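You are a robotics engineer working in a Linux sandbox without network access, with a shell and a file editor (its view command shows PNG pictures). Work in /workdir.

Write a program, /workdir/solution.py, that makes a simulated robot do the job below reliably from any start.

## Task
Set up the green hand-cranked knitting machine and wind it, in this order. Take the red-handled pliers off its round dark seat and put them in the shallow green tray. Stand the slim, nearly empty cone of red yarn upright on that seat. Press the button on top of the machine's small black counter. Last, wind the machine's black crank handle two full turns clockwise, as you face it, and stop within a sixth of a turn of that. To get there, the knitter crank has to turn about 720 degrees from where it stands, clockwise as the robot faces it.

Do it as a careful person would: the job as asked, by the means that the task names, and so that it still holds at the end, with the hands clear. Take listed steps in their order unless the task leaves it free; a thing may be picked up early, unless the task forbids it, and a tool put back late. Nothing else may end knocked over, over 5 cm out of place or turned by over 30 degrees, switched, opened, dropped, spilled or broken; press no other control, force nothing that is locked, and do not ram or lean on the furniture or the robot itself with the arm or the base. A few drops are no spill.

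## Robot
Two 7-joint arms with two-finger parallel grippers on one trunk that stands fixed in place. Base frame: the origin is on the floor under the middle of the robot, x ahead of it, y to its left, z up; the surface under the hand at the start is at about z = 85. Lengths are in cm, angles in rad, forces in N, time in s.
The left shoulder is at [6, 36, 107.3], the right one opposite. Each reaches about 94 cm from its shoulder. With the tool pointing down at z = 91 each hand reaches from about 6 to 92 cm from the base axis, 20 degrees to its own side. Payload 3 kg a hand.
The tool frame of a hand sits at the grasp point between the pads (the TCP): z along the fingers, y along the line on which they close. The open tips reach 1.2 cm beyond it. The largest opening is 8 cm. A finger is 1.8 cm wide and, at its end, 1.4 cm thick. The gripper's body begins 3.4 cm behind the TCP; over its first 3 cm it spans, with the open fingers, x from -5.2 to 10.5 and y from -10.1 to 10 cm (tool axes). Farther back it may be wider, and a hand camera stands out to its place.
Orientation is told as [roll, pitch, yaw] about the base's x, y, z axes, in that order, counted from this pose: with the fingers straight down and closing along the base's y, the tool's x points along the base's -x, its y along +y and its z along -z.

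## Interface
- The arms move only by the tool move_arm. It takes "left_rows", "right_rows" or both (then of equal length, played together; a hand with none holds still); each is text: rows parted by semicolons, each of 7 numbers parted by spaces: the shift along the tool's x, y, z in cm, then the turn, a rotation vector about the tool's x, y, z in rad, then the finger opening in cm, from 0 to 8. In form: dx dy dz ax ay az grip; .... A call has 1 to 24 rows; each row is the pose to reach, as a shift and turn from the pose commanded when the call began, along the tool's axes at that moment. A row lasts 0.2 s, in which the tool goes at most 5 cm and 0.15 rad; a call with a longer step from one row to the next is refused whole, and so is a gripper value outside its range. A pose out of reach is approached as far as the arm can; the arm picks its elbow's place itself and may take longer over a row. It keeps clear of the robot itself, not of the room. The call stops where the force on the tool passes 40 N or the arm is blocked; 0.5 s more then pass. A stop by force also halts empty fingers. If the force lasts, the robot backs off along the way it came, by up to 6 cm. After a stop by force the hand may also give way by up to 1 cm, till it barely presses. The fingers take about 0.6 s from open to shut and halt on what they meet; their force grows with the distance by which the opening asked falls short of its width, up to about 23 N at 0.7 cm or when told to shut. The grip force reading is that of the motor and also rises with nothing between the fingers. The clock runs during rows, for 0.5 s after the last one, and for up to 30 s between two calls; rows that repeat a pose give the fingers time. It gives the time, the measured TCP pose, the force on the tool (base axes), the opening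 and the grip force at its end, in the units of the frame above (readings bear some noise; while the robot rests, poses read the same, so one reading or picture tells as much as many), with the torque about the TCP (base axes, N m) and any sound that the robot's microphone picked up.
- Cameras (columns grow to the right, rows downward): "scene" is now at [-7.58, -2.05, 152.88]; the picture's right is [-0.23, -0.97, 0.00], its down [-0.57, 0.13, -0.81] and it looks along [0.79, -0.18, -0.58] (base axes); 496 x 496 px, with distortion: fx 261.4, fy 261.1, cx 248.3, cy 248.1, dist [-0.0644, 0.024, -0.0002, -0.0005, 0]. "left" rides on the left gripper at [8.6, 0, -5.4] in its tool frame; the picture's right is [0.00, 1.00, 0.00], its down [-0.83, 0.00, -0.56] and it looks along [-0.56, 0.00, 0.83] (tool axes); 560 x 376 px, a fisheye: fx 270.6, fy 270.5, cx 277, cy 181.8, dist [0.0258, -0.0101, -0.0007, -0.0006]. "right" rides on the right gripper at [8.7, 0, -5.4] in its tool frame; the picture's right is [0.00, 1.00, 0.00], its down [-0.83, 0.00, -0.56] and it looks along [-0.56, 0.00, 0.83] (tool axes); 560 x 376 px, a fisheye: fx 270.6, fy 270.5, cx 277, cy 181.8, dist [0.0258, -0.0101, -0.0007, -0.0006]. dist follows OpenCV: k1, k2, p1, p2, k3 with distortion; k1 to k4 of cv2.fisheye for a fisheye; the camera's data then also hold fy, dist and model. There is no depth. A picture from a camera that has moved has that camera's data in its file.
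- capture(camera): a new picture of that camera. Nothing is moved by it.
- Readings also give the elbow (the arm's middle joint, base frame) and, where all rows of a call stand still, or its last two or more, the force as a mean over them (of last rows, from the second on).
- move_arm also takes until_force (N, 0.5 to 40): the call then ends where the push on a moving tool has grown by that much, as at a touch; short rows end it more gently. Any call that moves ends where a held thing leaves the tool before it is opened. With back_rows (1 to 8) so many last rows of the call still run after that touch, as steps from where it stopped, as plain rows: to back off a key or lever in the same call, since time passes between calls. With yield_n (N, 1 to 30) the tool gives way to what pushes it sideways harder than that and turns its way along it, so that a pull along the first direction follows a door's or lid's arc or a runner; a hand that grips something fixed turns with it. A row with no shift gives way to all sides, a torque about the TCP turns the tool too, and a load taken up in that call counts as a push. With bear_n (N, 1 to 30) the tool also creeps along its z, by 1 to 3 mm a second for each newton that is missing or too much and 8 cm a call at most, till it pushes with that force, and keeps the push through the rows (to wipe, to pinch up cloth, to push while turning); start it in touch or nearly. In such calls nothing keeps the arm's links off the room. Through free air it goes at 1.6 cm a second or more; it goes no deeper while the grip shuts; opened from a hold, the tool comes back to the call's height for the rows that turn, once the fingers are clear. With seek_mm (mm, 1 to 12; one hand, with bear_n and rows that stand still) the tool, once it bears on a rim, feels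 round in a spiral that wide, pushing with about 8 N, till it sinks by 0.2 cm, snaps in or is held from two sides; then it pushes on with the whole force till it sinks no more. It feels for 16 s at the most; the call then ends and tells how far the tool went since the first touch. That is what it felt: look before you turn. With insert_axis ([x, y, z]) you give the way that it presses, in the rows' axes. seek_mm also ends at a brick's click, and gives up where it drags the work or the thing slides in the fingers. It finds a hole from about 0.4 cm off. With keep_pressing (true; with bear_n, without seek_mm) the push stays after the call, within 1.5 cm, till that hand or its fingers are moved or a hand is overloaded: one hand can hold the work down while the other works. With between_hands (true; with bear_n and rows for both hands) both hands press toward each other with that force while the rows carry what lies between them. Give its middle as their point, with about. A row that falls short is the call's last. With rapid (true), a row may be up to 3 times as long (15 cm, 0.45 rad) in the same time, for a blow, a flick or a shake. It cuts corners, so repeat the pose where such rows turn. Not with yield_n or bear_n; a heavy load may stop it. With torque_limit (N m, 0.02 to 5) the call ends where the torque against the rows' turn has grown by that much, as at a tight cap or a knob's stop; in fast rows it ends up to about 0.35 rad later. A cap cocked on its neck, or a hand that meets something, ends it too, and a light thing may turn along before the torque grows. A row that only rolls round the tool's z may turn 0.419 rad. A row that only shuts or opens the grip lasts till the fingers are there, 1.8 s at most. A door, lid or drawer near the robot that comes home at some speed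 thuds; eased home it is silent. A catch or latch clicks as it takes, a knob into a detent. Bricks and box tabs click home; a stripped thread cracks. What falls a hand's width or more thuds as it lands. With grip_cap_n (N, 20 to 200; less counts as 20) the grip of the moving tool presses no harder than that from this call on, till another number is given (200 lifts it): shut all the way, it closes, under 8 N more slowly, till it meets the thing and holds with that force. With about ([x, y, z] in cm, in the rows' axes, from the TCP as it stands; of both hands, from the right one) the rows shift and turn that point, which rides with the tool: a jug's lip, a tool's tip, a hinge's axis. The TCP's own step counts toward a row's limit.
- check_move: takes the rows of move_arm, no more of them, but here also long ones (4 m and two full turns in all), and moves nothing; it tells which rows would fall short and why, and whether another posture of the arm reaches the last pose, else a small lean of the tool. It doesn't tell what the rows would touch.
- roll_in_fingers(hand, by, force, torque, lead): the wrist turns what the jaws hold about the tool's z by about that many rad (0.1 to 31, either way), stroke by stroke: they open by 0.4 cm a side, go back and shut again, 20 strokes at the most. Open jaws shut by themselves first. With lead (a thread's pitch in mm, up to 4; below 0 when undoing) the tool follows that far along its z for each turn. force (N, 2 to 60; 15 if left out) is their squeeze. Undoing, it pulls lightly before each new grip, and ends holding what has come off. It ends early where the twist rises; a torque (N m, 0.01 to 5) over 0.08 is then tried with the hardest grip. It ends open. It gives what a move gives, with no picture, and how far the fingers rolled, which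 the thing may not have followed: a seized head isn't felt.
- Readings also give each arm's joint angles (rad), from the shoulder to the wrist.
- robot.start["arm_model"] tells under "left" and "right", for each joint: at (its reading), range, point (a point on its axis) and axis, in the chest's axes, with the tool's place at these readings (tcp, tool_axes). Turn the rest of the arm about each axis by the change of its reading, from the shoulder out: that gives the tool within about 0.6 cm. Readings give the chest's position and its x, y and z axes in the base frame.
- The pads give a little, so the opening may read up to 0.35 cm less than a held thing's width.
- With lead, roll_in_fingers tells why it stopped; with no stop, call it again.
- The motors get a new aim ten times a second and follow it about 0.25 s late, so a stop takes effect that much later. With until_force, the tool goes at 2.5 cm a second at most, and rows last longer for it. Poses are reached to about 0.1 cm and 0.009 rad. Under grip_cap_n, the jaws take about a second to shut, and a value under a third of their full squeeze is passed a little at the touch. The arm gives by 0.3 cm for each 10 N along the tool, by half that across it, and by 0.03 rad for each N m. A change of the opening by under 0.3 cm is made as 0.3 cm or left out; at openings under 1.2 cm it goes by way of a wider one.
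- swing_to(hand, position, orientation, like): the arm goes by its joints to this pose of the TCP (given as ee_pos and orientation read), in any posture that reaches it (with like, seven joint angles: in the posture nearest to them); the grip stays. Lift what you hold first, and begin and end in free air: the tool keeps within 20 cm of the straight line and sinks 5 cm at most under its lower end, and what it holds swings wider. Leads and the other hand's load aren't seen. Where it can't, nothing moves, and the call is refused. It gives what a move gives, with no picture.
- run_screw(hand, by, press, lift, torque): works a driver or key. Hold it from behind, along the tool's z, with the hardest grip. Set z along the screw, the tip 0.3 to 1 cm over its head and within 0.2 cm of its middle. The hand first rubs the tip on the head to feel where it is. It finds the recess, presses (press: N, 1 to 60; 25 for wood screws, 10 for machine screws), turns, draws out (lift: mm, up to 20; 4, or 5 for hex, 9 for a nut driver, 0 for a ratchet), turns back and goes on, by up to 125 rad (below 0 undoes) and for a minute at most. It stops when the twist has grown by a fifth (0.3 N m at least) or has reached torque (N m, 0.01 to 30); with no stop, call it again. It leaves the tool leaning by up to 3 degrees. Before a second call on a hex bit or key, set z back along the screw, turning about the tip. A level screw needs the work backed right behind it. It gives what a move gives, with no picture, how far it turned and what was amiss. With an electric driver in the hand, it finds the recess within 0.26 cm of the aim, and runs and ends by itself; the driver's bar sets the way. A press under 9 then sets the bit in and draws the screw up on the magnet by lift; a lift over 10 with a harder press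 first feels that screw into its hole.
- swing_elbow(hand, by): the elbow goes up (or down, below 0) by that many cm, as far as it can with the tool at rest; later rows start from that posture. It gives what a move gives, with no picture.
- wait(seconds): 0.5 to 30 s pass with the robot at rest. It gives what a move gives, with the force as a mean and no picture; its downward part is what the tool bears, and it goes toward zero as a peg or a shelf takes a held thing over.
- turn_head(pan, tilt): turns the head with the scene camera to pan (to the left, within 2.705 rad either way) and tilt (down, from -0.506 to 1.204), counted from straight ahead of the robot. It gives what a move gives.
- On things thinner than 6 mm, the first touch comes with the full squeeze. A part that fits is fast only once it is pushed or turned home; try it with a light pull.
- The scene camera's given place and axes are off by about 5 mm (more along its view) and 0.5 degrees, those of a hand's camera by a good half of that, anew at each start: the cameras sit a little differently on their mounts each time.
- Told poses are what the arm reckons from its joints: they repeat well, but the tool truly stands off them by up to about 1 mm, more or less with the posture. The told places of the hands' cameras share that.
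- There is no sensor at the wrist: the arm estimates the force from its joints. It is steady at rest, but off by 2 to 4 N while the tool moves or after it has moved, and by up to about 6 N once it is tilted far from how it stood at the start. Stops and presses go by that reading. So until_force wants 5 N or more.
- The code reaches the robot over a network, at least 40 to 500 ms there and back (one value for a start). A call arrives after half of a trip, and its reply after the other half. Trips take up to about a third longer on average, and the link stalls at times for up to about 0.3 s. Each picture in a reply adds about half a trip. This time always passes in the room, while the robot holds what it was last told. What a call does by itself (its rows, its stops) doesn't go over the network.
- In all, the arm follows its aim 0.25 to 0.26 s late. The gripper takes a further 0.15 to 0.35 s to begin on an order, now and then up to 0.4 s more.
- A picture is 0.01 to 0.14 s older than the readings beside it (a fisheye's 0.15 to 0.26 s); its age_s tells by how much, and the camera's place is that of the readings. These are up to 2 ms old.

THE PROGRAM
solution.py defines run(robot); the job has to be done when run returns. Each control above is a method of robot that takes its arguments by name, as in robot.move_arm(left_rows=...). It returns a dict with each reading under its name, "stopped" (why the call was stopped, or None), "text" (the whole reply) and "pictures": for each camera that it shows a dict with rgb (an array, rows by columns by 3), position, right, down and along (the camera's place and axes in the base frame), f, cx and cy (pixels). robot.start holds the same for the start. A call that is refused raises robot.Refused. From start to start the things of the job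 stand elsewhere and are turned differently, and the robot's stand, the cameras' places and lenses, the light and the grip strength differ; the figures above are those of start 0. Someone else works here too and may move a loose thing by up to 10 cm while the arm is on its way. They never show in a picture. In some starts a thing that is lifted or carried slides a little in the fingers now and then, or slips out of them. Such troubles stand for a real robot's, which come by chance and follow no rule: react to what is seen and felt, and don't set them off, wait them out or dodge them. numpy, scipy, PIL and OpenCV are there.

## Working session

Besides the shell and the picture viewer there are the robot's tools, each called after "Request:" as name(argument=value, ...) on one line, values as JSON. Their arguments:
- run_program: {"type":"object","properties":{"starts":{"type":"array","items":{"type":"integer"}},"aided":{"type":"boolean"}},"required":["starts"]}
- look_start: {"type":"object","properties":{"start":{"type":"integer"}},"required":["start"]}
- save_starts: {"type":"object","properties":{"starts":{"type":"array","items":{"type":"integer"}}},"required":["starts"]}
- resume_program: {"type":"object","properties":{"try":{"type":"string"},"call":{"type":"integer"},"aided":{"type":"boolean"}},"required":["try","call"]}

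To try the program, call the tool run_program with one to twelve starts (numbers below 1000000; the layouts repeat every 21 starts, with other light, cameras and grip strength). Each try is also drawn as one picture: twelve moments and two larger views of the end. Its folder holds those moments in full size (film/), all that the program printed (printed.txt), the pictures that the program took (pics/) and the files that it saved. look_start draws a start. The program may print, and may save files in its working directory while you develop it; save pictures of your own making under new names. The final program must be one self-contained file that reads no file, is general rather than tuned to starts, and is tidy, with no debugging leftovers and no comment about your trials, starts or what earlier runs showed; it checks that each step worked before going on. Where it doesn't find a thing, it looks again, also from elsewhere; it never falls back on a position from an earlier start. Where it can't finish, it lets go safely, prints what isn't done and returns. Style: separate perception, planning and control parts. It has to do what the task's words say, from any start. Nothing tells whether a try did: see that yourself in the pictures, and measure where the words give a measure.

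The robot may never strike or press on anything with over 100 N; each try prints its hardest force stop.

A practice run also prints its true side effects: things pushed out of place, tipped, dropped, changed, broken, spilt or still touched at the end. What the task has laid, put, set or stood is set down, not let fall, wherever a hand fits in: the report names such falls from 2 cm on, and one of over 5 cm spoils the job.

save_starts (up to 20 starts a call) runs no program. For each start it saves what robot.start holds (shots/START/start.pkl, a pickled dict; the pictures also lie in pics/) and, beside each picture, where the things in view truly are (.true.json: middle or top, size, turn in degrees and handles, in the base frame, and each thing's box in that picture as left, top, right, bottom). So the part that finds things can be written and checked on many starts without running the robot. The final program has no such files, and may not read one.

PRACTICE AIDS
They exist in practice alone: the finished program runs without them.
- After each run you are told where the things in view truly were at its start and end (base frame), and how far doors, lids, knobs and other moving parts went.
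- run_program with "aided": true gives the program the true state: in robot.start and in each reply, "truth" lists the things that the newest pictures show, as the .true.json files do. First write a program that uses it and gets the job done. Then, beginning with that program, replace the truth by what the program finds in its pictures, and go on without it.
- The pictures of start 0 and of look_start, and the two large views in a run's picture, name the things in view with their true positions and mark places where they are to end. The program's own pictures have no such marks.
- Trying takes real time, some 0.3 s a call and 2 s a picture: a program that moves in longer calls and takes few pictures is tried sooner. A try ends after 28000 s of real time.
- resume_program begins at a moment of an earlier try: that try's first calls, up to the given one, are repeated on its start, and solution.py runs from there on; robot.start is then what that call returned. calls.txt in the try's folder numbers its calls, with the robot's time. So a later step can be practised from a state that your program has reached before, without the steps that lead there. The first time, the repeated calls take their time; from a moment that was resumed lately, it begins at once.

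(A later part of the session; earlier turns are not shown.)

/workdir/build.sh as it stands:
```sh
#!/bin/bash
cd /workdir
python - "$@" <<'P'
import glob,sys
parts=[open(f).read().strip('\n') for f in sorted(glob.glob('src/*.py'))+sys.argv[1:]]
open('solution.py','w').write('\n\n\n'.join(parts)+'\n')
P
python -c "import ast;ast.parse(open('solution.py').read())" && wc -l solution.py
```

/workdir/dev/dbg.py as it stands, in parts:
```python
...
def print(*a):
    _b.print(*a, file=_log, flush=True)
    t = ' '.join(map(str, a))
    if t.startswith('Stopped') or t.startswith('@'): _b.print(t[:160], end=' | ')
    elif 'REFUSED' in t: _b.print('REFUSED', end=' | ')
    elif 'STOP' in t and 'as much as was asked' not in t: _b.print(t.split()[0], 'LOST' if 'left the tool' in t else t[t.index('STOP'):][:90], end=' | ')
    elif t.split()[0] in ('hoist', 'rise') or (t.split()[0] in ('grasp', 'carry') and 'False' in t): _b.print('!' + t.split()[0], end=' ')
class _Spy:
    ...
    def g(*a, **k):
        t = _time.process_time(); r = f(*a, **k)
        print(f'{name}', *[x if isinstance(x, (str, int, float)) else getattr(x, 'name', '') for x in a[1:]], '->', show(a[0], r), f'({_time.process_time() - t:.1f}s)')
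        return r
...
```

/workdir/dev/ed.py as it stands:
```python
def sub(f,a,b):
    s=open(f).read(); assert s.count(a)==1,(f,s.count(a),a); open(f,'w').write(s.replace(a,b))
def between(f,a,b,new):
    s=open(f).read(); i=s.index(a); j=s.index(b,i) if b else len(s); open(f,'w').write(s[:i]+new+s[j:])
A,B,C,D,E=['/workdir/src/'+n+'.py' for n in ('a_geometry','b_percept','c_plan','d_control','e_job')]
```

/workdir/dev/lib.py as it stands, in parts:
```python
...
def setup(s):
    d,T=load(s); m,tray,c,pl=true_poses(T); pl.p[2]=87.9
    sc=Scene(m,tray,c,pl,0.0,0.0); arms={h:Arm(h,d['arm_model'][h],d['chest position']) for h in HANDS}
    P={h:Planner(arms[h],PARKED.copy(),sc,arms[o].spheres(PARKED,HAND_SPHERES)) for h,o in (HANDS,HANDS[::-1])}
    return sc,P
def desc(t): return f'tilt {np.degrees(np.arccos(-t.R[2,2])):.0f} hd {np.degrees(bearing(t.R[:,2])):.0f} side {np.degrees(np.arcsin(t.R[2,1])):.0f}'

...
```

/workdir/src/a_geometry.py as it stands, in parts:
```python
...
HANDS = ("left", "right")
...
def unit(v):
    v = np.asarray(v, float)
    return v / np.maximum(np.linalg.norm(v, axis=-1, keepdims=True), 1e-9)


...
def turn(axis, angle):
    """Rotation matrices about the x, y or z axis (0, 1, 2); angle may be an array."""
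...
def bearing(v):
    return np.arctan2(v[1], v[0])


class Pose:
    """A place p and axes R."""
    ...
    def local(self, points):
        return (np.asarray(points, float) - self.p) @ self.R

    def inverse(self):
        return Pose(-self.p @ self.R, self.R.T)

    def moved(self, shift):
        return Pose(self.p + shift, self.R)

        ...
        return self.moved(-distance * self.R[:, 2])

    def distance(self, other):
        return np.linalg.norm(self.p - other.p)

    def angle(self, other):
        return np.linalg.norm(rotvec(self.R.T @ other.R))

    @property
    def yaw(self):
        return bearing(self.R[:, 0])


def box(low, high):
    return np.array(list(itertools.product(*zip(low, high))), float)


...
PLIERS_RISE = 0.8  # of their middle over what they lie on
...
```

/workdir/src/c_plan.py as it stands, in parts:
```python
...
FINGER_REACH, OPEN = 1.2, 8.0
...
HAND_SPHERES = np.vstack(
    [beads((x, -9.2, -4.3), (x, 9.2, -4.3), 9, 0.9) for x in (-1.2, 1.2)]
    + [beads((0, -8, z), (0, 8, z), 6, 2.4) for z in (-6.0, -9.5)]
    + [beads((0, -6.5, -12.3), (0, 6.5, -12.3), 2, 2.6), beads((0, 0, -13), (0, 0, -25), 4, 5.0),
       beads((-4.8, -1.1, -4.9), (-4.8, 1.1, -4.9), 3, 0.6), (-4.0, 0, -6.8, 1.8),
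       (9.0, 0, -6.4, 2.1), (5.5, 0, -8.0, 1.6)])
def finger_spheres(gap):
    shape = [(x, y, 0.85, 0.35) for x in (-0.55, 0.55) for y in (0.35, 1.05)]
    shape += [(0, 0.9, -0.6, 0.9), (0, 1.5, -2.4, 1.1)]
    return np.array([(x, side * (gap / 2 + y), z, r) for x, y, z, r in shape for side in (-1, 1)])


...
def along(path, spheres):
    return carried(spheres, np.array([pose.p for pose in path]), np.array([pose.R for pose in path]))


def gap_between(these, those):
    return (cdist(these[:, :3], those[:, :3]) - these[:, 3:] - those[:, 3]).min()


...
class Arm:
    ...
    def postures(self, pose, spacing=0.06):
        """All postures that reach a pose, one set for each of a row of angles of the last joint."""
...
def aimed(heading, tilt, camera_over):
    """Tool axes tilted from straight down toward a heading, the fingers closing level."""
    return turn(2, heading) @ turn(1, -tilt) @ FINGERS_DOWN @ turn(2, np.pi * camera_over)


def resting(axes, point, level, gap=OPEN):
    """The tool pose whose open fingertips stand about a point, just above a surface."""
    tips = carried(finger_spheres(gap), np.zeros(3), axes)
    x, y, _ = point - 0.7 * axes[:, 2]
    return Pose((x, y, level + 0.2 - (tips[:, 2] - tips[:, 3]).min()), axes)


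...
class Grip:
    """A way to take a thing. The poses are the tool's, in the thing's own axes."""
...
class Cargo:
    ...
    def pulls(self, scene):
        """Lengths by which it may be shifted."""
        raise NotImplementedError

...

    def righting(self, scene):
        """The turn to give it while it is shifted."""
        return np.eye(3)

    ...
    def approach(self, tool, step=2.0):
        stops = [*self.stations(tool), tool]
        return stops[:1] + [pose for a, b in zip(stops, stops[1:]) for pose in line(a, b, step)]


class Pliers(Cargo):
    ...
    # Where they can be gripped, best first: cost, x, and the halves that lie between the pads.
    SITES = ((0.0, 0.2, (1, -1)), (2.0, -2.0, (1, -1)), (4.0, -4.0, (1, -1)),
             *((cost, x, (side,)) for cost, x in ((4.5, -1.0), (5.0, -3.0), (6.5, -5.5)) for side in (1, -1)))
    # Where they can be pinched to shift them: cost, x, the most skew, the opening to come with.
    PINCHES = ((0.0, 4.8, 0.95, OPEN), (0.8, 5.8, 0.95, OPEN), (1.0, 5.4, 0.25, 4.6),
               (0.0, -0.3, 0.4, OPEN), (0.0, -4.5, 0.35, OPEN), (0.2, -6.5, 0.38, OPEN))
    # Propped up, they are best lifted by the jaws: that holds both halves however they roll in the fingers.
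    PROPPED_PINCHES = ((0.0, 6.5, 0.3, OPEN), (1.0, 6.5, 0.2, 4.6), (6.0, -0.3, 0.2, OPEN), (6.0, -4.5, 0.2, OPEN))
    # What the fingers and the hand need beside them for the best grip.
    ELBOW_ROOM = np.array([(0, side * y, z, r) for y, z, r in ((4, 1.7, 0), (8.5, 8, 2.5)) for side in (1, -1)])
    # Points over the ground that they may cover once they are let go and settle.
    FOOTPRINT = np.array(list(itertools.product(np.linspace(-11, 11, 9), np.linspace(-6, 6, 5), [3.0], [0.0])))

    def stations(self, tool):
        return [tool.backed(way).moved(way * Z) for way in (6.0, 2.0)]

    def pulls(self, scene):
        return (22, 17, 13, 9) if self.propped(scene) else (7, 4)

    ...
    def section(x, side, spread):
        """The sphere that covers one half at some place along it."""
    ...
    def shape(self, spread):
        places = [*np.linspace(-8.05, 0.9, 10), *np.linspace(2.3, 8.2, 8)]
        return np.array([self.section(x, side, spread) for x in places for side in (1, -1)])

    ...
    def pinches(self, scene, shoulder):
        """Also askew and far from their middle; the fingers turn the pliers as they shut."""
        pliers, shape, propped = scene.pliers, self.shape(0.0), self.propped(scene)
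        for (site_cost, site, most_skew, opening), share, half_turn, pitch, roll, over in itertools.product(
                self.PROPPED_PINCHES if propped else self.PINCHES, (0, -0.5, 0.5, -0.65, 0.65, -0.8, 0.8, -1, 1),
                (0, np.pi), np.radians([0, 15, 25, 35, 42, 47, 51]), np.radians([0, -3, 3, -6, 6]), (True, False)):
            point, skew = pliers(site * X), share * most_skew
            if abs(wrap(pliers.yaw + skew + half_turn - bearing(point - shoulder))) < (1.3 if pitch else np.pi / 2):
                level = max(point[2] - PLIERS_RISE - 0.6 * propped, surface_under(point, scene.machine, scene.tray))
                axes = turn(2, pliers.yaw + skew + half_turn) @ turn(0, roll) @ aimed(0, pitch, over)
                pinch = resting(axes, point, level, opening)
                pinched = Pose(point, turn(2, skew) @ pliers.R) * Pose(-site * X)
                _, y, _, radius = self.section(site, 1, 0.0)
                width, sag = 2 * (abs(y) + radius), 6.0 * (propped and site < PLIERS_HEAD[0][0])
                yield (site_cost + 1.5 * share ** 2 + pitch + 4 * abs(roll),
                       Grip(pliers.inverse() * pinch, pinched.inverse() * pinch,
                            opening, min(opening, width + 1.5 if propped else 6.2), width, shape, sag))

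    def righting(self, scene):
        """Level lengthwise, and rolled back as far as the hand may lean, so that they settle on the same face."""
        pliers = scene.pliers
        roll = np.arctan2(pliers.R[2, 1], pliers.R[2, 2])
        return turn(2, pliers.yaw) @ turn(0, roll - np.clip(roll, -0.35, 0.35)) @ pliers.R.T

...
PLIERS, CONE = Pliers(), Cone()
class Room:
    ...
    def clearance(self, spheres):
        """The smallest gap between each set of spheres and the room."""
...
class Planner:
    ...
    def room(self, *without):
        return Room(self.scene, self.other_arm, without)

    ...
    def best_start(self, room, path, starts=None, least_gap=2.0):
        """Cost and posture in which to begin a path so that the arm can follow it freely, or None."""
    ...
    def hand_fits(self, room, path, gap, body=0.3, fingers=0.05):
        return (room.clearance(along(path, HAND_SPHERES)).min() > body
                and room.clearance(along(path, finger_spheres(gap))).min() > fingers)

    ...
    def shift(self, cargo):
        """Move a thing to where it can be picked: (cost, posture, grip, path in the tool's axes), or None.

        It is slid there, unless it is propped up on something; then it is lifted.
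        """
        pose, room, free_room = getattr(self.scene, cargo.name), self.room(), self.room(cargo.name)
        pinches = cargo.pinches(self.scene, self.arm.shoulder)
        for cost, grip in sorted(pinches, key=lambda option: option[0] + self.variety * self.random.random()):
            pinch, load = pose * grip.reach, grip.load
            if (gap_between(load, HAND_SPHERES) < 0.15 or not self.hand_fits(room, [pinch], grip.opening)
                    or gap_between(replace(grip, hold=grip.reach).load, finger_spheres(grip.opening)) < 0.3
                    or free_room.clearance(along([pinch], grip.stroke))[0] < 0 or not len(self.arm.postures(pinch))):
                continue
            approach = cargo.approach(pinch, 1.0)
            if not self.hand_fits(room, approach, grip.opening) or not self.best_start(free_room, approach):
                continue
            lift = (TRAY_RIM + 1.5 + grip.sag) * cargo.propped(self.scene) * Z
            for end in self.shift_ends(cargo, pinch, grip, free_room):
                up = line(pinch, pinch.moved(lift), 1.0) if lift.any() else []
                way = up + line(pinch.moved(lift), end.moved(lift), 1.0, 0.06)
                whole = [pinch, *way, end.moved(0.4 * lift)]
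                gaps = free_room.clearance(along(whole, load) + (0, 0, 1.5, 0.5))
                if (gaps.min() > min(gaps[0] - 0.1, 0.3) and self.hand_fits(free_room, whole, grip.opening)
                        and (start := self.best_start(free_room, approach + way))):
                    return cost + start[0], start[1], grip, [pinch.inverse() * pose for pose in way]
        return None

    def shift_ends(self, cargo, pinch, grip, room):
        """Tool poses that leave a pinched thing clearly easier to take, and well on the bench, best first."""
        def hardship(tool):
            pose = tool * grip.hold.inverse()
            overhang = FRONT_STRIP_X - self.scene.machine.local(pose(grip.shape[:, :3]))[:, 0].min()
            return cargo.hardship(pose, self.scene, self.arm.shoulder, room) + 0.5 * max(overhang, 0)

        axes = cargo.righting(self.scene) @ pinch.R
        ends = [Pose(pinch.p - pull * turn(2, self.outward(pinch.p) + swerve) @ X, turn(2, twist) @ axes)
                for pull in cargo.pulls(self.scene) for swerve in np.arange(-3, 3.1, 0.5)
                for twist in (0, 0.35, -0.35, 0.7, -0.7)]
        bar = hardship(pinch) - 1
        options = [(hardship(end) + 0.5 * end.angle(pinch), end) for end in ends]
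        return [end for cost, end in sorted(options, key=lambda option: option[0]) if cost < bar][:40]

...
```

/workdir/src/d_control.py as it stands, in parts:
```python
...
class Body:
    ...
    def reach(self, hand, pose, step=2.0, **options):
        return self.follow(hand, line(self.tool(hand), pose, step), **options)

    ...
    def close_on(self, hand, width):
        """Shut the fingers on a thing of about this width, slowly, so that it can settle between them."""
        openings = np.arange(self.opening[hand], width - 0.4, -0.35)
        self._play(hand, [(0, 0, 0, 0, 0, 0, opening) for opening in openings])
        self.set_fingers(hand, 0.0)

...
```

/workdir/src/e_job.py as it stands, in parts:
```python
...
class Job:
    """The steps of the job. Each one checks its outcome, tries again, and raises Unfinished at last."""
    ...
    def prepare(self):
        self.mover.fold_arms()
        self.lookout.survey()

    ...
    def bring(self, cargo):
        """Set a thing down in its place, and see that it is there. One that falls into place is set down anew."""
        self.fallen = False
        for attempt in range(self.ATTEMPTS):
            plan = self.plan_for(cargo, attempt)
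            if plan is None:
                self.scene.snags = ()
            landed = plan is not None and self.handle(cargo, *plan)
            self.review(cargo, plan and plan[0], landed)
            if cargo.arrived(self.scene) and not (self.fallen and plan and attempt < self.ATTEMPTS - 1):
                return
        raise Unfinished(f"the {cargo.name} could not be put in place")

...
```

```bash
cd /workdir && cut -c1-260 runs/042_start129/log.txt; python - <<'P'
import glob,cv2, numpy as np
fs=[f for f in sorted(glob.glob('runs/042_start129/pics/*left.png'))][-8:]; print(fs)
ims=[cv2.resize(cv2.imread(f)[120:376,110:450],(510,384),interpolation=cv2.INTER_CUBIC) for f in fs]
ims.append(ims[0]*0)
cv2.imwrite('/tmp/show.png',np.vstack([np.hstack(ims[i:i+3]) for i in range(0,9,3)]))
P
```

```text
@ [95.8, 30.45, 89.17] [-0.145, 0.817, 2.236] [-1.3, 0.1, 1.6] [-0.009, 1.299, 0.049, 0.66, 0.794, 0.672, 1.778]
@ stopped in row 11 (left hand): the force on the tool changed by as much as was asked; the commanded pose now lies on the row's line, as far along as the tool got 87.69394629932427
time: 43.7
left_ee_pos: [95.8, 30.45, 89.17]
left_orientation: [-0.145, 0.817, 2.236]
left_wrist_force: [-1.3, 0.1, 1.6]
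left_torque: [-0.34, -0.01, -0.15]
left_finger_gap: 7.99
left_finger_force: 0.0
left_joint angles: [-0.009, 1.299, 0.049, 0.66, 0.794, 0.672, 1.778]
left_elbow: [38.7, 35.88, 107.91]
right_ee_pos: [33.72, -52.98, 127.03]
right_orientation: [-0.002, -0.005, -0.548]
right_wrist_force: [0.6, 0.8, 0.0]
right_torque: [-0.17, 0.0, -0.14]
right_finger_gap: 7.99
right_finger_force: 0.1
right_joint angles: [-0.527, -0.702, -0.012, 2.203, -0.01, 1.637, 0.009]
right_elbow: [-6.31, -28.99, 136.72]
left joints allow a turn about the tool's z of: [5.76, -0.349]
chest position: [0.0, 0.01, 107.29]
chest axes: [[1.0, 0.0, 0.0], [0.0, 1.0, 0.0], [0.0, 0.0, 1.0]]
head pan, tilt: [0.002, 0.721]
stopped in row 11 (left hand): the force on the tool changed by as much as was asked; the commanded pose now lies on the row's line, as far along as the tool got
   #1 capture left
      true pliers [96.8, 25.1, 87.9] 90.0 1
      true nearly empty cone [63.8, 3.4, 93.7] 28.0 0
      true passed sample tray [73.0, 48.8, 86.7] -179.0 0
   #2 move_arm l n=5 t=45.9 p=[95.79, 30.47, 89.17] o=[-0.154, 0.822, 2.228] F=[-1.6, -0.2, 0.8] gap=6.0/0.2
   #3 capture left
      true pliers [96.8, 25.2, 87.9] 89.0 1
   #4 move_arm l n=5 t=48.0 p=[95.76, 30.49, 89.23] o=[-0.154, 0.822, 2.228] F=[-1.4, -0.2, 1.9] gap=4.51/0.1
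   #5 capture left
      true pliers [97.1, 25.1, 87.9] 92.0 1
   #6 move_arm l n=5 t=50.2 p=[95.71, 30.46, 89.19] o=[-0.16, 0.815, 2.222] F=[-3.6, 1.8, 0.7] gap=3.55/2.1
   #7 capture left
      true pliers [97.6, 25.1, 87.9] 98.0 2
   #8 move_arm l n=5 t=52.6 p=[95.81, 30.41, 89.52] o=[-0.157, 0.815, 2.227] F=[-3.1, 0.7, 1.2] gap=3.05/0.0 STOP stopped in row 4 (left hand): the held thing left the tool; the commanded pose is now the measured one
   #9 capture left
      true pliers [97.9, 25.2, 87.9] 99.0 2
   #10 move_arm l n=5 t=54.4 p=[95.8, 30.41, 89.55] o=[-0.159, 0.816, 2.225] F=[-2.6, -0.1, 1.6] gap=2.35/0.4
   #11 capture left
      true pliers [97.9, 25.2, 87.9] 97.0 2
   #12 move_arm l n=5 t=56.7 p=[95.81, 30.43, 89.58] o=[-0.16, 0.817, 2.224] F=[-2.8, -0.1, 3.5] gap=1.68/0.2
   #13 capture left
      true pliers [97.9, 25.3, 87.9] 95.0 2
   #14 move_arm l n=5 t=59.0 p=[95.87, 30.44, 89.67] o=[-0.16, 0.819, 2.222] F=[-3.6, -1.7, 4.5] gap=0.0/34.0
   #15 capture left
      true pliers [98.1, 25.3, 87.9] 91.0 2
['runs/042_start129/pics/027_left.png', 'runs/042_start129/pics/030_left.png', 'runs/042_start129/pics/032_left.png', 'runs/042_start129/pics/034_left.png', 'runs/042_start129/pics/037_left.png', 'runs/042_start129/pics/039_left.png', 'runs/042_start129/pics/041_left.png', 'runs/042_start129/pics/044_left.png']
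```

View /tmp/show.png

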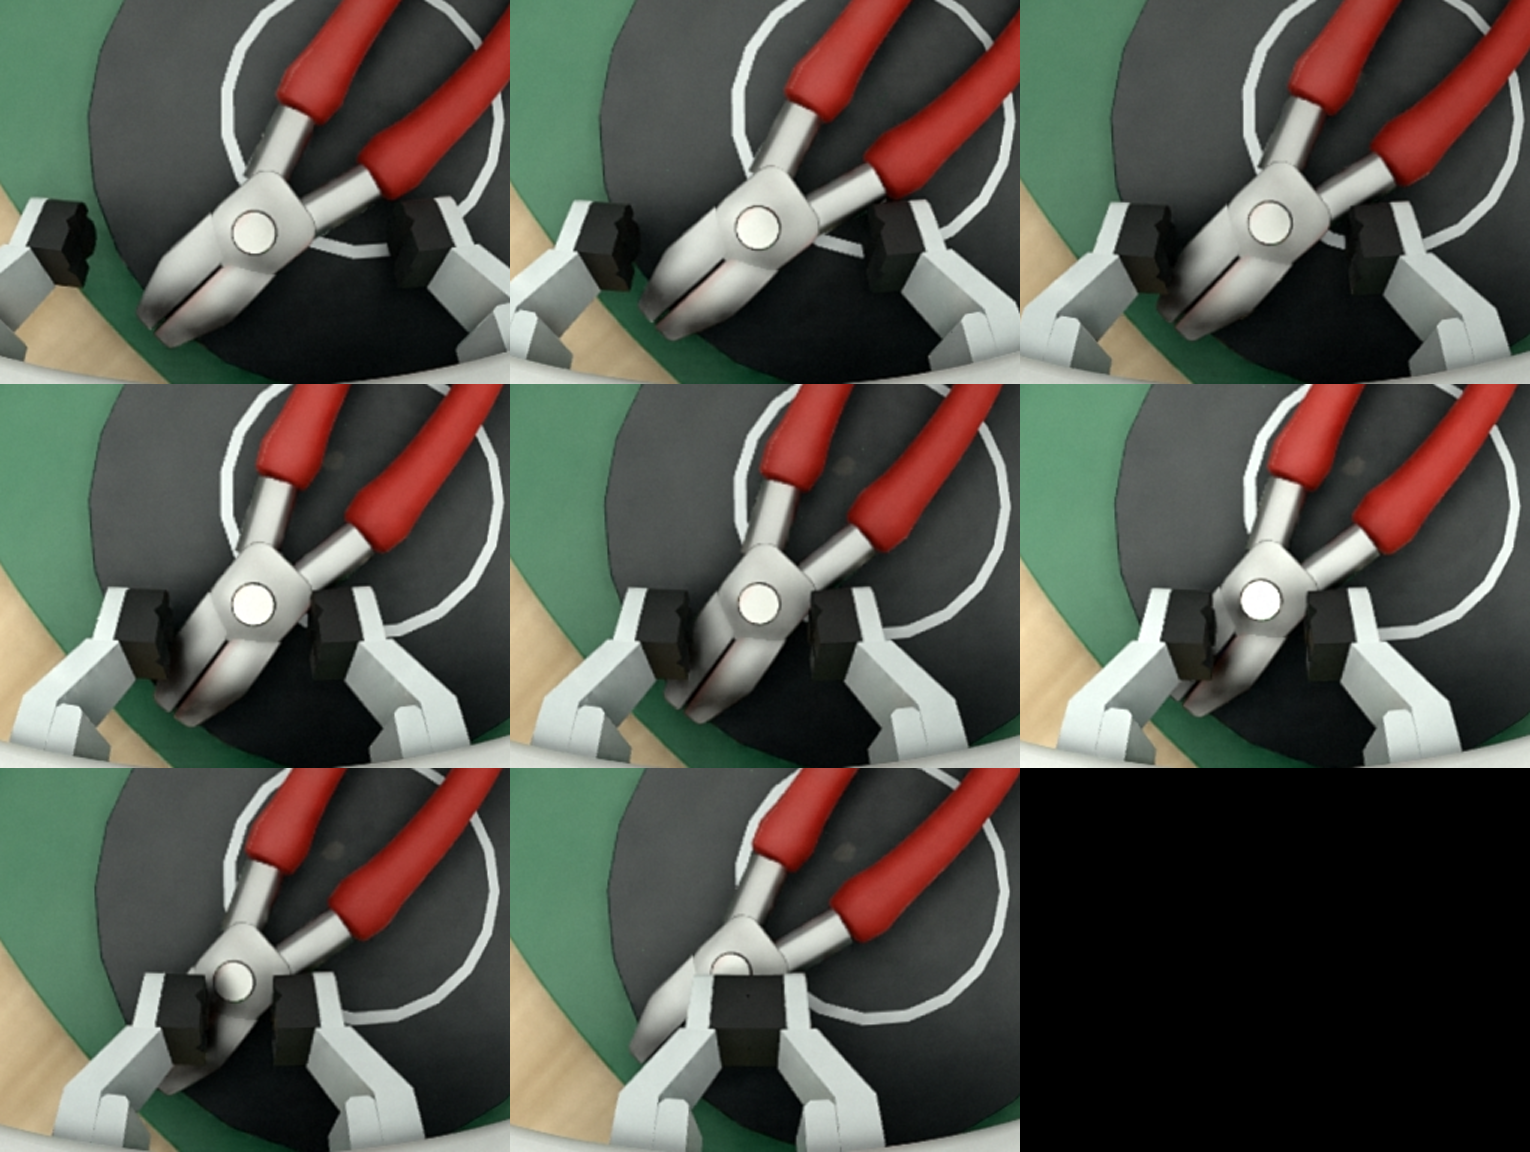

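```bash
cd /workdir && cat > dev/pl9.py <<'P'
exec(open('dev/lib.py').read())
for a in sys.argv[1:]:
    s,dx,dy,dyaw=eval(a); sc,P=setup(s); sc.pliers=Pose(sc.pliers.p+(dx,dy,0),turn(2,np.radians(dyaw))@sc.pliers.R); t0=time.time()
    dr=[(r[0],h,r) for h in HANDS if (r:=P[h].shift(PLIERS))]
    if not dr: print(a,'NONE',round(time.time()-t0),flush=True); continue
    c,h,(_,q,g,sl)=min(dr,key=lambda x:x[0]); t=sc.pliers*g.reach; new=t*sl[-1]*g.hold.inverse()
    print(a,h,f'cost {c:.1f} site {g.hold.p[:2]} w {g.width:.1f} skew {np.degrees(g.hold.angle(g.reach)):.0f}',desc(t),'q4',q[3].round(2),'->',new.p[:2],round(np.degrees(new.yaw)),f'{time.time()-t0:.0f}s',flush=True)
P
(OMP_NUM_THREADS=1 python dev/pl9.py 3,-1,0,0 3,-.5,0,0 3,0,0,0 3,.5,0,0 3,1,0,0 3,1.5,0,0 3,2,0,0 > /tmp/a.txt 2>&1 & OMP_NUM_THREADS=1 python dev/pl9.py 1,0,0,0 1,.7,0,0 16,0,0,0 16,.7,0,0 18,0,0,0 18,.7,0,0 20,0,0,0 20,.7,0,0 > /tmp/b.txt 2>&1; wait); cat /tmp/a.txt /tmp/b.txt
```

```text
3,-1,0,0 left cost 5.7 site [ 5.31 -0.  ] w 2.4 skew 44 tilt 47 hd -46 side 0 q4 1.06 -> [92.99 30.13] 174 5s
3,-.5,0,0 left cost 5.5 site [ 5.31 -0.  ] w 2.4 skew 44 tilt 47 hd -46 side 0 q4 1.07 -> [92.97 28.36] 154 5s
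3,0,0,0 left cost 5.8 site [5.31 0.02] w 2.4 skew 44 tilt 47 hd -44 side -3 q4 1.08 -> [94.1  24.96] 154 5s
3,.5,0,0 left cost 6.5 site [5.33 0.05] w 2.4 skew 54 tilt 42 hd 29 side 6 q4 1.1 -> [83.83 31.45] -5 6s
3,1,0,0 NONE 6
3,1.5,0,0 NONE 6
3,2,0,0 NONE 6
1,0,0,0 left cost 3.4 site [5.2 0. ] w 2.4 skew 27 tilt 35 hd 15 side 0 q4 1.05 -> [89.25 12.51] -165 5s
1,.7,0,0 left cost 3.8 site [5.2 0. ] w 2.4 skew 27 tilt 35 hd 15 side 0 q4 1.01 -> [90.08 10.69] 175 5s
16,0,0,0 left cost 4.0 site [5.2 0. ] w 2.4 skew 27 tilt 35 hd -63 side 0 q4 1.02 -> [83.3  -0.41] 137 3s
16,.7,0,0 left cost 3.0 site [5.2 0. ] w 2.4 skew 27 tilt 35 hd -63 side 0 q4 1.04 -> [83.99 -0.43] 137 4s
18,0,0,0 left cost 6.2 site [-7.04 -0.05] w 5.4 skew 17 tilt 51 hd -75 side -6 q4 1.0 -> [85.79  3.72] -60 6s
18,.7,0,0 left cost 6.5 site [-7.01 -0.05] w 5.4 skew 22 tilt 47 hd -70 side -6 q4 0.99 -> [88.6   5.72] -35 6s
20,0,0,0 left cost 4.0 site [ 4.4  -0.03] w 2.4 skew 27 tilt 35 hd -68 side -3 q4 0.96 -> [79.93  4.05] -52 5s
20,.7,0,0 left cost 4.8 site [4.33 0.  ] w 2.4 skew 35 tilt 42 hd -64 side 0 q4 1.11 -> [80.12  3.6 ] -44 5s
```

```bash
cd /workdir && python - <<'P'
exec(open('dev/ed.py').read())
sub(C,'''    @property
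    def stroke(self):
''','''    @property
    def rakes(self):
        """Whether the fingers come shut and only draw the thing along."""
        return self.opening == 0

    @property
    def stroke(self):
''')
sub(C,'''    # What the fingers and the hand need beside them for the best grip.
''','''    # Where shut fingers can rake them nearer, behind the head or between the handles: cost, x, how far across.
    RAKES = ((1.8, 5.0, 2.4), (3.2, -5.0, 0.0))
    # What the fingers and the hand need beside them for the best grip.
''')
sub(C,'''                yield (site_cost + 1.5 * share ** 2 + pitch + 4 * abs(roll),
                       Grip(pliers.inverse() * pinch, pinched.inverse() * pinch,
                            opening, min(opening, width + 1.5 if propped else 6.2), width, shape, sag))
''','''                yield (site_cost + 1.5 * share ** 2 + pitch + 100 * roll ** 2,
                       Grip(pliers.inverse() * pinch, pinched.inverse() * pinch,
                            opening, min(opening, width + 1.5 if propped else 6.2), width, shape, sag))
        if not propped and np.hypot(*(pliers.p - shoulder)[:2]) > 82:
            yield from self.rakes(scene, shoulder)

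    def rakes(self, scene, shoulder):
        """For pliers that lie crosswise at the end of the arm's reach, where the hand cannot turn to pinch them."""
        pliers = scene.pliers
        across = pliers.R[:, 1] * np.sign(pliers.R[:, 1] @ (pliers.p - shoulder))
        for (site_cost, site, beyond), skew, pitch in itertools.product(
                self.RAKES, (0, -0.2, 0.2, -0.4, 0.4), np.radians([25, 30, 35, 40, 45])):
            point = pliers(site * X) + beyond * (1 + 0.6 * abs(skew)) * across
            tool = resting(aimed(bearing(across) + skew, pitch, True), point, pliers.p[2] - PLIERS_RISE, 0.0)
            rake = pliers.inverse() * tool
            yield site_cost + pitch + abs(skew), Grip(rake, rake, 0.0, 0.0, 0.0, self.shape(scene.spread))
''')
sub(C,'''        axes = cargo.righting(self.scene) @ pinch.R
        ends =''','''        if grip.rakes:
            return [pinch.moved(-pull * unit(pinch.R[:, 2] * (1, 1, 0))) for pull in cargo.pulls(self.scene)]
        axes = cargo.righting(self.scene) @ pinch.R
        ends =''')
sub(E,'''        self.scene.snags = ()
        body.close_on(hand, grip.width)
''','''        self.scene.snags = ()
        if grip.rakes:
            return True
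        body.close_on(hand, grip.width)
''')
P
(OMP_NUM_THREADS=1 python dev/pl9.py 3,-1,0,0 3,0,0,0 3,1,0,0 3,1.7,.7,7 3,3,0,0 3,4,0,0 3,5,0,0 3,6,0,0 3,2,0,25 3,2,0,-25 3,2,0,45 3,3,0,180 > /tmp/a.txt 2>&1 & OMP_NUM_THREADS=1 python dev/pl9.py 1,0,0,0 1,.7,0,0 16,0,0,0 16,.7,0,0 18,0,0,0 18,.7,0,0 18,2,0,0 18,4,0,0 20,0,0,0 20,.7,0,0 20,4,0,0 16,4,0,0 > /tmp/b.txt 2>&1; wait); cat /tmp/a.txt /tmp/b.txt
```

```text
3,-1,0,0 left cost 5.7 site [ 5.31 -0.  ] w 2.4 skew 44 tilt 47 hd -46 side 0 q4 1.06 -> [92.99 30.13] 174 5s
3,0,0,0 left cost 5.9 site [5.31 0.02] w 2.4 skew 44 tilt 47 hd -44 side -3 q4 1.08 -> [94.1  24.96] 154 5s
3,1,0,0 NONE 6
3,1.7,.7,7 left cost 7.7 site [6.31 0.05] w 2.4 skew 44 tilt 47 hd -34 side -6 q4 1.1 -> [95.59 30.11] 161 6s
3,3,0,0 NONE 6
3,4,0,0 NONE 6
3,5,0,0 NONE 6
3,6,0,0 NONE 6
3,2,0,25 left cost 4.7 site [ 5.31 -0.  ] w 2.4 skew 27 tilt 47 hd -38 side 0 q4 1.12 -> [93.69 28.63] 162 4s
3,2,0,-25 NONE 7
3,2,0,45 left cost 3.6 site [5.27 0.  ] w 2.4 skew 0 tilt 42 hd -45 side 0 q4 1.06 -> [92.12 27.17] 155 4s
3,3,0,180 NONE 6
1,0,0,0 left cost 3.4 site [5.2 0. ] w 2.4 skew 27 tilt 35 hd 15 side 0 q4 1.05 -> [89.25 12.51] -165 5s
1,.7,0,0 left cost 3.8 site [5.2 0. ] w 2.4 skew 27 tilt 35 hd 15 side 0 q4 1.01 -> [90.08 10.69] 175 5s
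16,0,0,0 left cost 4.0 site [5.2 0. ] w 2.4 skew 27 tilt 35 hd -63 side 0 q4 1.02 -> [83.3  -0.41] 137 4s
16,.7,0,0 left cost 3.0 site [5.2 0. ] w 2.4 skew 27 tilt 35 hd -63 side 0 q4 1.04 -> [83.99 -0.43] 137 4s
18,0,0,0 left cost 6.1 site [-7.01 -0.02] w 5.4 skew 22 tilt 47 hd -72 side -3 q4 0.99 -> [87.91  5.72] -35 6s
18,.7,0,0 left cost 7.2 site [-7.01 -0.05] w 5.4 skew 22 tilt 47 hd -70 side -6 q4 0.99 -> [88.6   5.72] -35 7s
18,2,0,0 NONE 7
18,4,0,0 NONE 6
20,0,0,0 left cost 4.1 site [ 4.4  -0.03] w 2.4 skew 27 tilt 35 hd -68 side -3 q4 0.96 -> [79.93  4.05] -52 6s
20,.7,0,0 left cost 4.8 site [4.33 0.  ] w 2.4 skew 35 tilt 42 hd -64 side 0 q4 1.11 -> [80.12  3.6 ] -44 6s
20,4,0,0 left cost 5.6 site [-5.   -0.35] w 0.0 skew 0 tilt 30 hd -9 side 0 q4 1.07 -> [82.93  2.78] -99 7s
16,4,0,0 left cost 5.7 site [5.31 0.  ] w 2.4 skew 44 tilt 47 hd -46 side 0 q4 1.18 -> [87.49 -2.77] 154 5s
```

```bash
cd /workdir && cat > dev/pl10.py <<'P'
exec(open('dev/lib.py').read())
s,dx=eval(sys.argv[1]); sc,P=setup(s); sc.pliers=sc.pliers.moved((dx,0,0)); p=P['left']; room,fr=p.room(),p.room('pliers')
for c,g in PLIERS.rakes(sc,p.arm.shoulder):
    t=sc.pliers*g.reach; ap=PLIERS.approach(t,1.0)
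    if abs(bearing(t.R[:,2]))>.3: continue
    print(f'{c:.2f}',g.hold.p[:2],desc(t),f'body-load {gap_between(g.load,HAND_SPHERES):.2f} fing-load {gap_between(g.load,finger_spheres(0)):.2f} body-room {room.clearance(along([t],HAND_SPHERES)).min():.2f} fing-room {room.clearance(along(ap,finger_spheres(0))).min():.2f}',len(p.arm.postures(t)),p.best_start(fr,ap) is not None)
P
python dev/pl10.py 3,0;
```

```text
2.24 [ 5.  -2.1] tilt 25 hd -0 side 0 body-load 2.45 fing-load 0.31 body-room 2.45 fing-room 0.20 0 False
2.32 [ 5.   -2.05] tilt 30 hd -0 side 0 body-load 2.15 fing-load 0.23 body-room 2.15 fing-room 0.20 0 False
2.41 [ 5. -2.] tilt 35 hd -0 side 0 body-load 1.85 fing-load 0.14 body-room 1.85 fing-room 0.14 0 False
2.50 [ 5.   -1.95] tilt 40 hd -0 side 0 body-load 1.54 fing-load 0.05 body-room 1.54 fing-room 0.05 0 False
2.59 [ 5.   -1.91] tilt 45 hd -0 side 0 body-load 1.24 fing-load -0.04 body-room 1.01 fing-room -0.04 0 False
2.44 [ 5.06 -2.4 ] tilt 25 hd -11 side 0 body-load 2.37 fing-load 0.40 body-room 2.37 fing-room 0.20 0 False
2.52 [ 5.07 -2.34] tilt 30 hd -11 side 0 body-load 2.12 fing-load 0.32 body-room 2.12 fing-room 0.20 0 False
2.61 [ 5.08 -2.29] tilt 35 hd -11 side 0 body-load 1.87 fing-load 0.24 body-room 1.87 fing-room 0.20 0 False
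2.70 [ 5.09 -2.25] tilt 40 hd -11 side 0 body-load 1.62 fing-load 0.16 body-room 1.62 fing-room 0.16 0 False
2.79 [ 5.1 -2.2] tilt 45 hd -11 side 0 body-load 1.37 fing-load 0.07 body-room 1.01 fing-room 0.07 0 False
2.44 [ 4.94 -2.4 ] tilt 25 hd 11 side 0 body-load 2.60 fing-load 0.39 body-room 2.60 fing-room 0.20 0 False
2.52 [ 4.93 -2.34] tilt 30 hd 11 side 0 body-load 2.40 fing-load 0.31 body-room 2.40 fing-room 0.20 0 False
2.61 [ 4.92 -2.29] tilt 35 hd 11 side 0 body-load 2.07 fing-load 0.22 body-room 2.07 fing-room 0.20 0 False
2.70 [ 4.91 -2.25] tilt 40 hd 11 side 0 body-load 1.70 fing-load 0.13 body-room 1.62 fing-room 0.13 0 False
2.79 [ 4.9 -2.2] tilt 45 hd 11 side 0 body-load 1.33 fing-load 0.04 body-room 1.01 fing-room 0.04 0 False
3.64 [-5.   0.3] tilt 25 hd -0 side 0 body-load 2.73 fing-load 0.42 body-room 0.15 fing-room 0.20 0 False
3.72 [-5.    0.35] tilt 30 hd -0 side 0 body-load 2.59 fing-load 0.33 body-room 0.22 fing-room 0.20 0 False
3.81 [-5.   0.4] tilt 35 hd -0 side 0 body-load 2.45 fing-load 0.24 body-room 0.31 fing-room 0.20 0 False
3.90 [-5.    0.45] tilt 40 hd -0 side 0 body-load 2.31 fing-load 0.15 body-room 0.40 fing-room 0.15 11 True
3.99 [-5.    0.49] tilt 45 hd -0 side 0 body-load 2.17 fing-load 0.06 body-room 0.50 fing-room 0.06 18 True
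3.84 [-4.94  0.29] tilt 25 hd -11 side 0 body-load 2.48 fing-load 0.30 body-room 0.92 fing-room 0.20 0 False
3.92 [-4.93  0.34] tilt 30 hd -11 side 0 body-load 2.29 fing-load 0.26 body-room 1.12 fing-room 0.20 0 False
4.01 [-4.92  0.39] tilt 35 hd -11 side 0 body-load 2.10 fing-load 0.18 body-room 1.33 fing-room 0.18 0 False
4.10 [-4.91  0.44] tilt 40 hd -11 side 0 body-load 1.92 fing-load 0.10 body-room 1.54 fing-room 0.10 11 True
4.19 [-4.9   0.49] tilt 45 hd -11 side 0 body-load 1.73 fing-load 0.02 body-room 1.01 fing-room 0.02 15 True
3.84 [-5.06  0.29] tilt 25 hd 11 side 0 body-load 2.66 fing-load 0.30 body-room -0.54 fing-room 0.20 0 False
3.92 [-5.07  0.34] tilt 30 hd 11 side 0 body-load 2.47 fing-load 0.22 body-room -0.55 fing-room 0.20 0 False
4.01 [-5.08  0.39] tilt 35 hd 11 side 0 body-load 2.28 fing-load 0.14 body-room -0.55 fing-room 0.14 0 False
4.10 [-5.09  0.44] tilt 40 hd 11 side 0 body-load 2.09 fing-load 0.06 body-room -0.53 fing-room 0.06 0 False
4.19 [-5.1   0.49] tilt 45 hd 11 side 0 body-load 1.91 fing-load -0.03 body-room -0.49 fing-room -0.03 17 True
```

```bash
cd /workdir && python - <<'P'
exec(open('dev/ed.py').read())
sub(C,'''    # Where shut fingers can rake them nearer, behind the head or between the handles: cost, x, how far across.
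    RAKES = ((1.8, 5.0, 2.4), (3.2, -5.0, 0.0))
''','')
between(C,'    def rakes(self, scene, shoulder):','    def righting(self, scene):\n        """Level','''    def rakes(self, scene, shoulder):
        """The shut fingertips hooked behind the nearer handle, for pliers that lie crosswise and barely in reach."""
        pliers, shape = scene.pliers, self.shape(scene.spread)
        side = np.sign(pliers.local(shoulder)[1])
        across = -side * pliers.R[:, 1]
        for site, bite, skew, pitch in itertools.product(
                (-2.0, -3.5, -5.0), (1.2, 0.9, 0.6, 0.3), (0, -0.2, 0.2, -0.4, 0.4), np.radians(np.arange(25, 56, 5))):
            *handle, radius = self.section(site, side, scene.spread)
            on_handle = Pose(pliers(handle) + 1.1 * abs(skew) * across, aimed(bearing(across) + skew, pitch, True))
            rake = pliers.inverse() * on_handle * Pose((radius + 1.05, 0, bite - FINGER_REACH))
            yield 2.4 - 0.1 * site - bite + pitch + abs(skew), Grip(rake, rake, 0.0, 0.0, 0.0, shape)

''')
sub(C,'''            return [pinch.moved(-pull * unit(pinch.R[:, 2] * (1, 1, 0))) for pull in cargo.pulls(self.scene)]
''','''            return [pinch.moved(-pull * turn(2, bearing(pinch.R[:, 2]) + swerve) @ X)
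                    for pull in (10, 7, 4) for swerve in (0, -0.3, 0.3)]
''')
sub(C,'''            if (gap_between(load, HAND_SPHERES) < 0.15 or not self.hand_fits(room, [pinch], grip.opening)
                    or gap_between(replace(grip, hold=grip.reach).load, finger_spheres(grip.opening)) < 0.3
''','''            play = gap_between(replace(grip, hold=grip.reach).load, finger_spheres(grip.opening))
            if (gap_between(load, HAND_SPHERES) < 0.15 or (play < 0.3 and not grip.rakes)
                    or not self.hand_fits(room, [pinch], grip.opening)
''')
P
sed -i 's/site {g.hold.p\[:2\]}/site {g.hold.p}/' dev/pl9.py
(OMP_NUM_THREADS=1 python dev/pl9.py 3,-1,0,0 3,0,0,0 3,.5,0,0 3,1,0,0 3,1.7,.7,7 3,1.5,0,0 3,2,0,0 3,2.5,0,0 3,2,0,-25 3,0,0,180 > /tmp/a.txt 2>&1 & OMP_NUM_THREADS=1 python dev/pl9.py 1,0,0,0 1,.7,0,0 16,0,0,0 16,.7,0,0 18,0,0,0 18,.7,0,0 18,2,0,0 18,4,0,0 20,0,0,0 20,.7,0,0 20,4,0,0 16,4,0,0 > /tmp/b.txt 2>&1; wait); cat /tmp/a.txt /tmp/b.txt
cat > dev/y.py <<'P'
def run(robot):
    job = Job(_Spy(robot)); scene, body = job.scene, job.body
    h = job.handle
    def handle(cargo, hand, posture, grip, way=None):
        t = scene.pliers * grip.reach
        print('@go', hand[0], 'rake' if grip.rakes else 'shift' if way else 'carry', f'x{grip.hold.p[0]:.1f} sk{np.degrees(grip.hold.angle(grip.reach)):.0f} t{np.degrees(np.arccos(-t.R[2,2])):.0f} r{np.degrees(np.arcsin(t.R[2,1])):.0f} sp{scene.spread:.2f}', _TRUE['pliers'])
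        return h(cargo, hand, posture, grip, way)
    job.handle = handle
    job.prepare(); job.bring(PLIERS)
    print('@end', _TRUE['pliers'])
P
./build.sh dev/dbg.py dev/y.py
```

```text
3,-1,0,0 left cost 5.7 site [ 5.31 -0.    0.73] w 2.4 skew 44 tilt 47 hd -46 side 0 q4 1.06 -> [92.99 30.13] 174 5s
3,0,0,0 left cost 5.9 site [5.31 0.02 0.99] w 2.4 skew 44 tilt 47 hd -44 side -3 q4 1.08 -> [94.1  24.96] 154 5s
3,.5,0,0 left cost 4.4 site [-2.    0.54  1.13] w 0.0 skew 0 tilt 40 hd -0 side 0 q4 1.19 -> [92.55 25.1 ] 90 5s
3,1,0,0 left cost 4.5 site [-2.    0.65  1.25] w 0.0 skew 0 tilt 45 hd -0 side 0 q4 1.24 -> [93.05 25.1 ] 90 5s
3,1.7,.7,7 left cost 5.6 site [-2.    0.76  1.35] w 0.0 skew 0 tilt 50 hd 7 side 0 q4 1.25 -> [93.78 25.31] 97 5s
3,1.5,0,0 left cost 5.2 site [-2.    0.65  1.25] w 0.0 skew 0 tilt 45 hd -0 side 0 q4 1.21 -> [93.55 25.1 ] 90 5s
3,2,0,0 left cost 5.5 site [-2.    0.76  1.35] w 0.0 skew 0 tilt 50 hd -0 side 0 q4 1.27 -> [94.05 25.1 ] 90 5s
3,2.5,0,0 left cost 6.2 site [-2.    1.13  1.62] w 0.0 skew 0 tilt 55 hd -0 side 0 q4 1.31 -> [94.55 25.1 ] 90 6s
3,2,0,-25 left cost 5.8 site [-2.    0.65  1.25] w 0.0 skew 0 tilt 45 hd -25 side 0 q4 1.19 -> [88.99 29.33] 65 6s
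3,0,0,180 left cost 3.8 site [-2.   -0.45  1.01] w 0.0 skew 0 tilt 35 hd -0 side 0 q4 1.16 -> [86.05 25.1 ] -90 5s
1,0,0,0 left cost 3.4 site [5.2  0.   0.76] w 2.4 skew 27 tilt 35 hd 15 side 0 q4 1.05 -> [89.25 12.51] -165 5s
1,.7,0,0 left cost 3.8 site [5.2  0.   0.76] w 2.4 skew 27 tilt 35 hd 15 side 0 q4 1.01 -> [90.08 10.69] 175 5s
16,0,0,0 left cost 4.0 site [5.2  0.   0.76] w 2.4 skew 27 tilt 35 hd -63 side 0 q4 1.02 -> [83.3  -0.41] 137 2s
16,.7,0,0 left cost 3.0 site [5.2  0.   0.76] w 2.4 skew 27 tilt 35 hd -63 side 0 q4 1.04 -> [83.99 -0.43] 137 2s
18,0,0,0 left cost 5.4 site [-3.5  -0.51  0.87] w 0.0 skew 0 tilt 30 hd -7 side 0 q4 1.07 -> [78.22  1.73] -97 6s
18,.7,0,0 left cost 5.0 site [-3.5  -0.59  0.99] w 0.0 skew 0 tilt 35 hd -7 side 0 q4 1.16 -> [78.92  1.73] -97 6s
18,2,0,0 left cost 5.0 site [-2.   -0.65  1.25] w 0.0 skew 0 tilt 45 hd -7 side 0 q4 1.23 -> [80.22  1.73] -97 6s
18,4,0,0 left cost 5.3 site [-3.5  -0.9   1.33] w 0.0 skew 0 tilt 50 hd -7 side 0 q4 1.23 -> [82.22  1.73] -97 6s
20,0,0,0 left cost 4.1 site [ 4.4  -0.03  1.02] w 2.4 skew 27 tilt 35 hd -68 side -3 q4 0.96 -> [79.93  4.05] -52 3s
20,.7,0,0 left cost 4.8 site [4.33 0.   0.75] w 2.4 skew 35 tilt 42 hd -64 side 0 q4 1.11 -> [80.12  3.6 ] -44 4s
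20,4,0,0 left cost 3.9 site [-2.   -0.45  1.01] w 0.0 skew 0 tilt 35 hd -9 side 0 q4 1.16 -> [79.96  3.25] -99 6s
16,4,0,0 left cost 5.7 site [5.31 0.   0.73] w 2.4 skew 44 tilt 47 hd -46 side 0 q4 1.18 -> [87.49 -2.77] 154 7s
2236 solution.py
```

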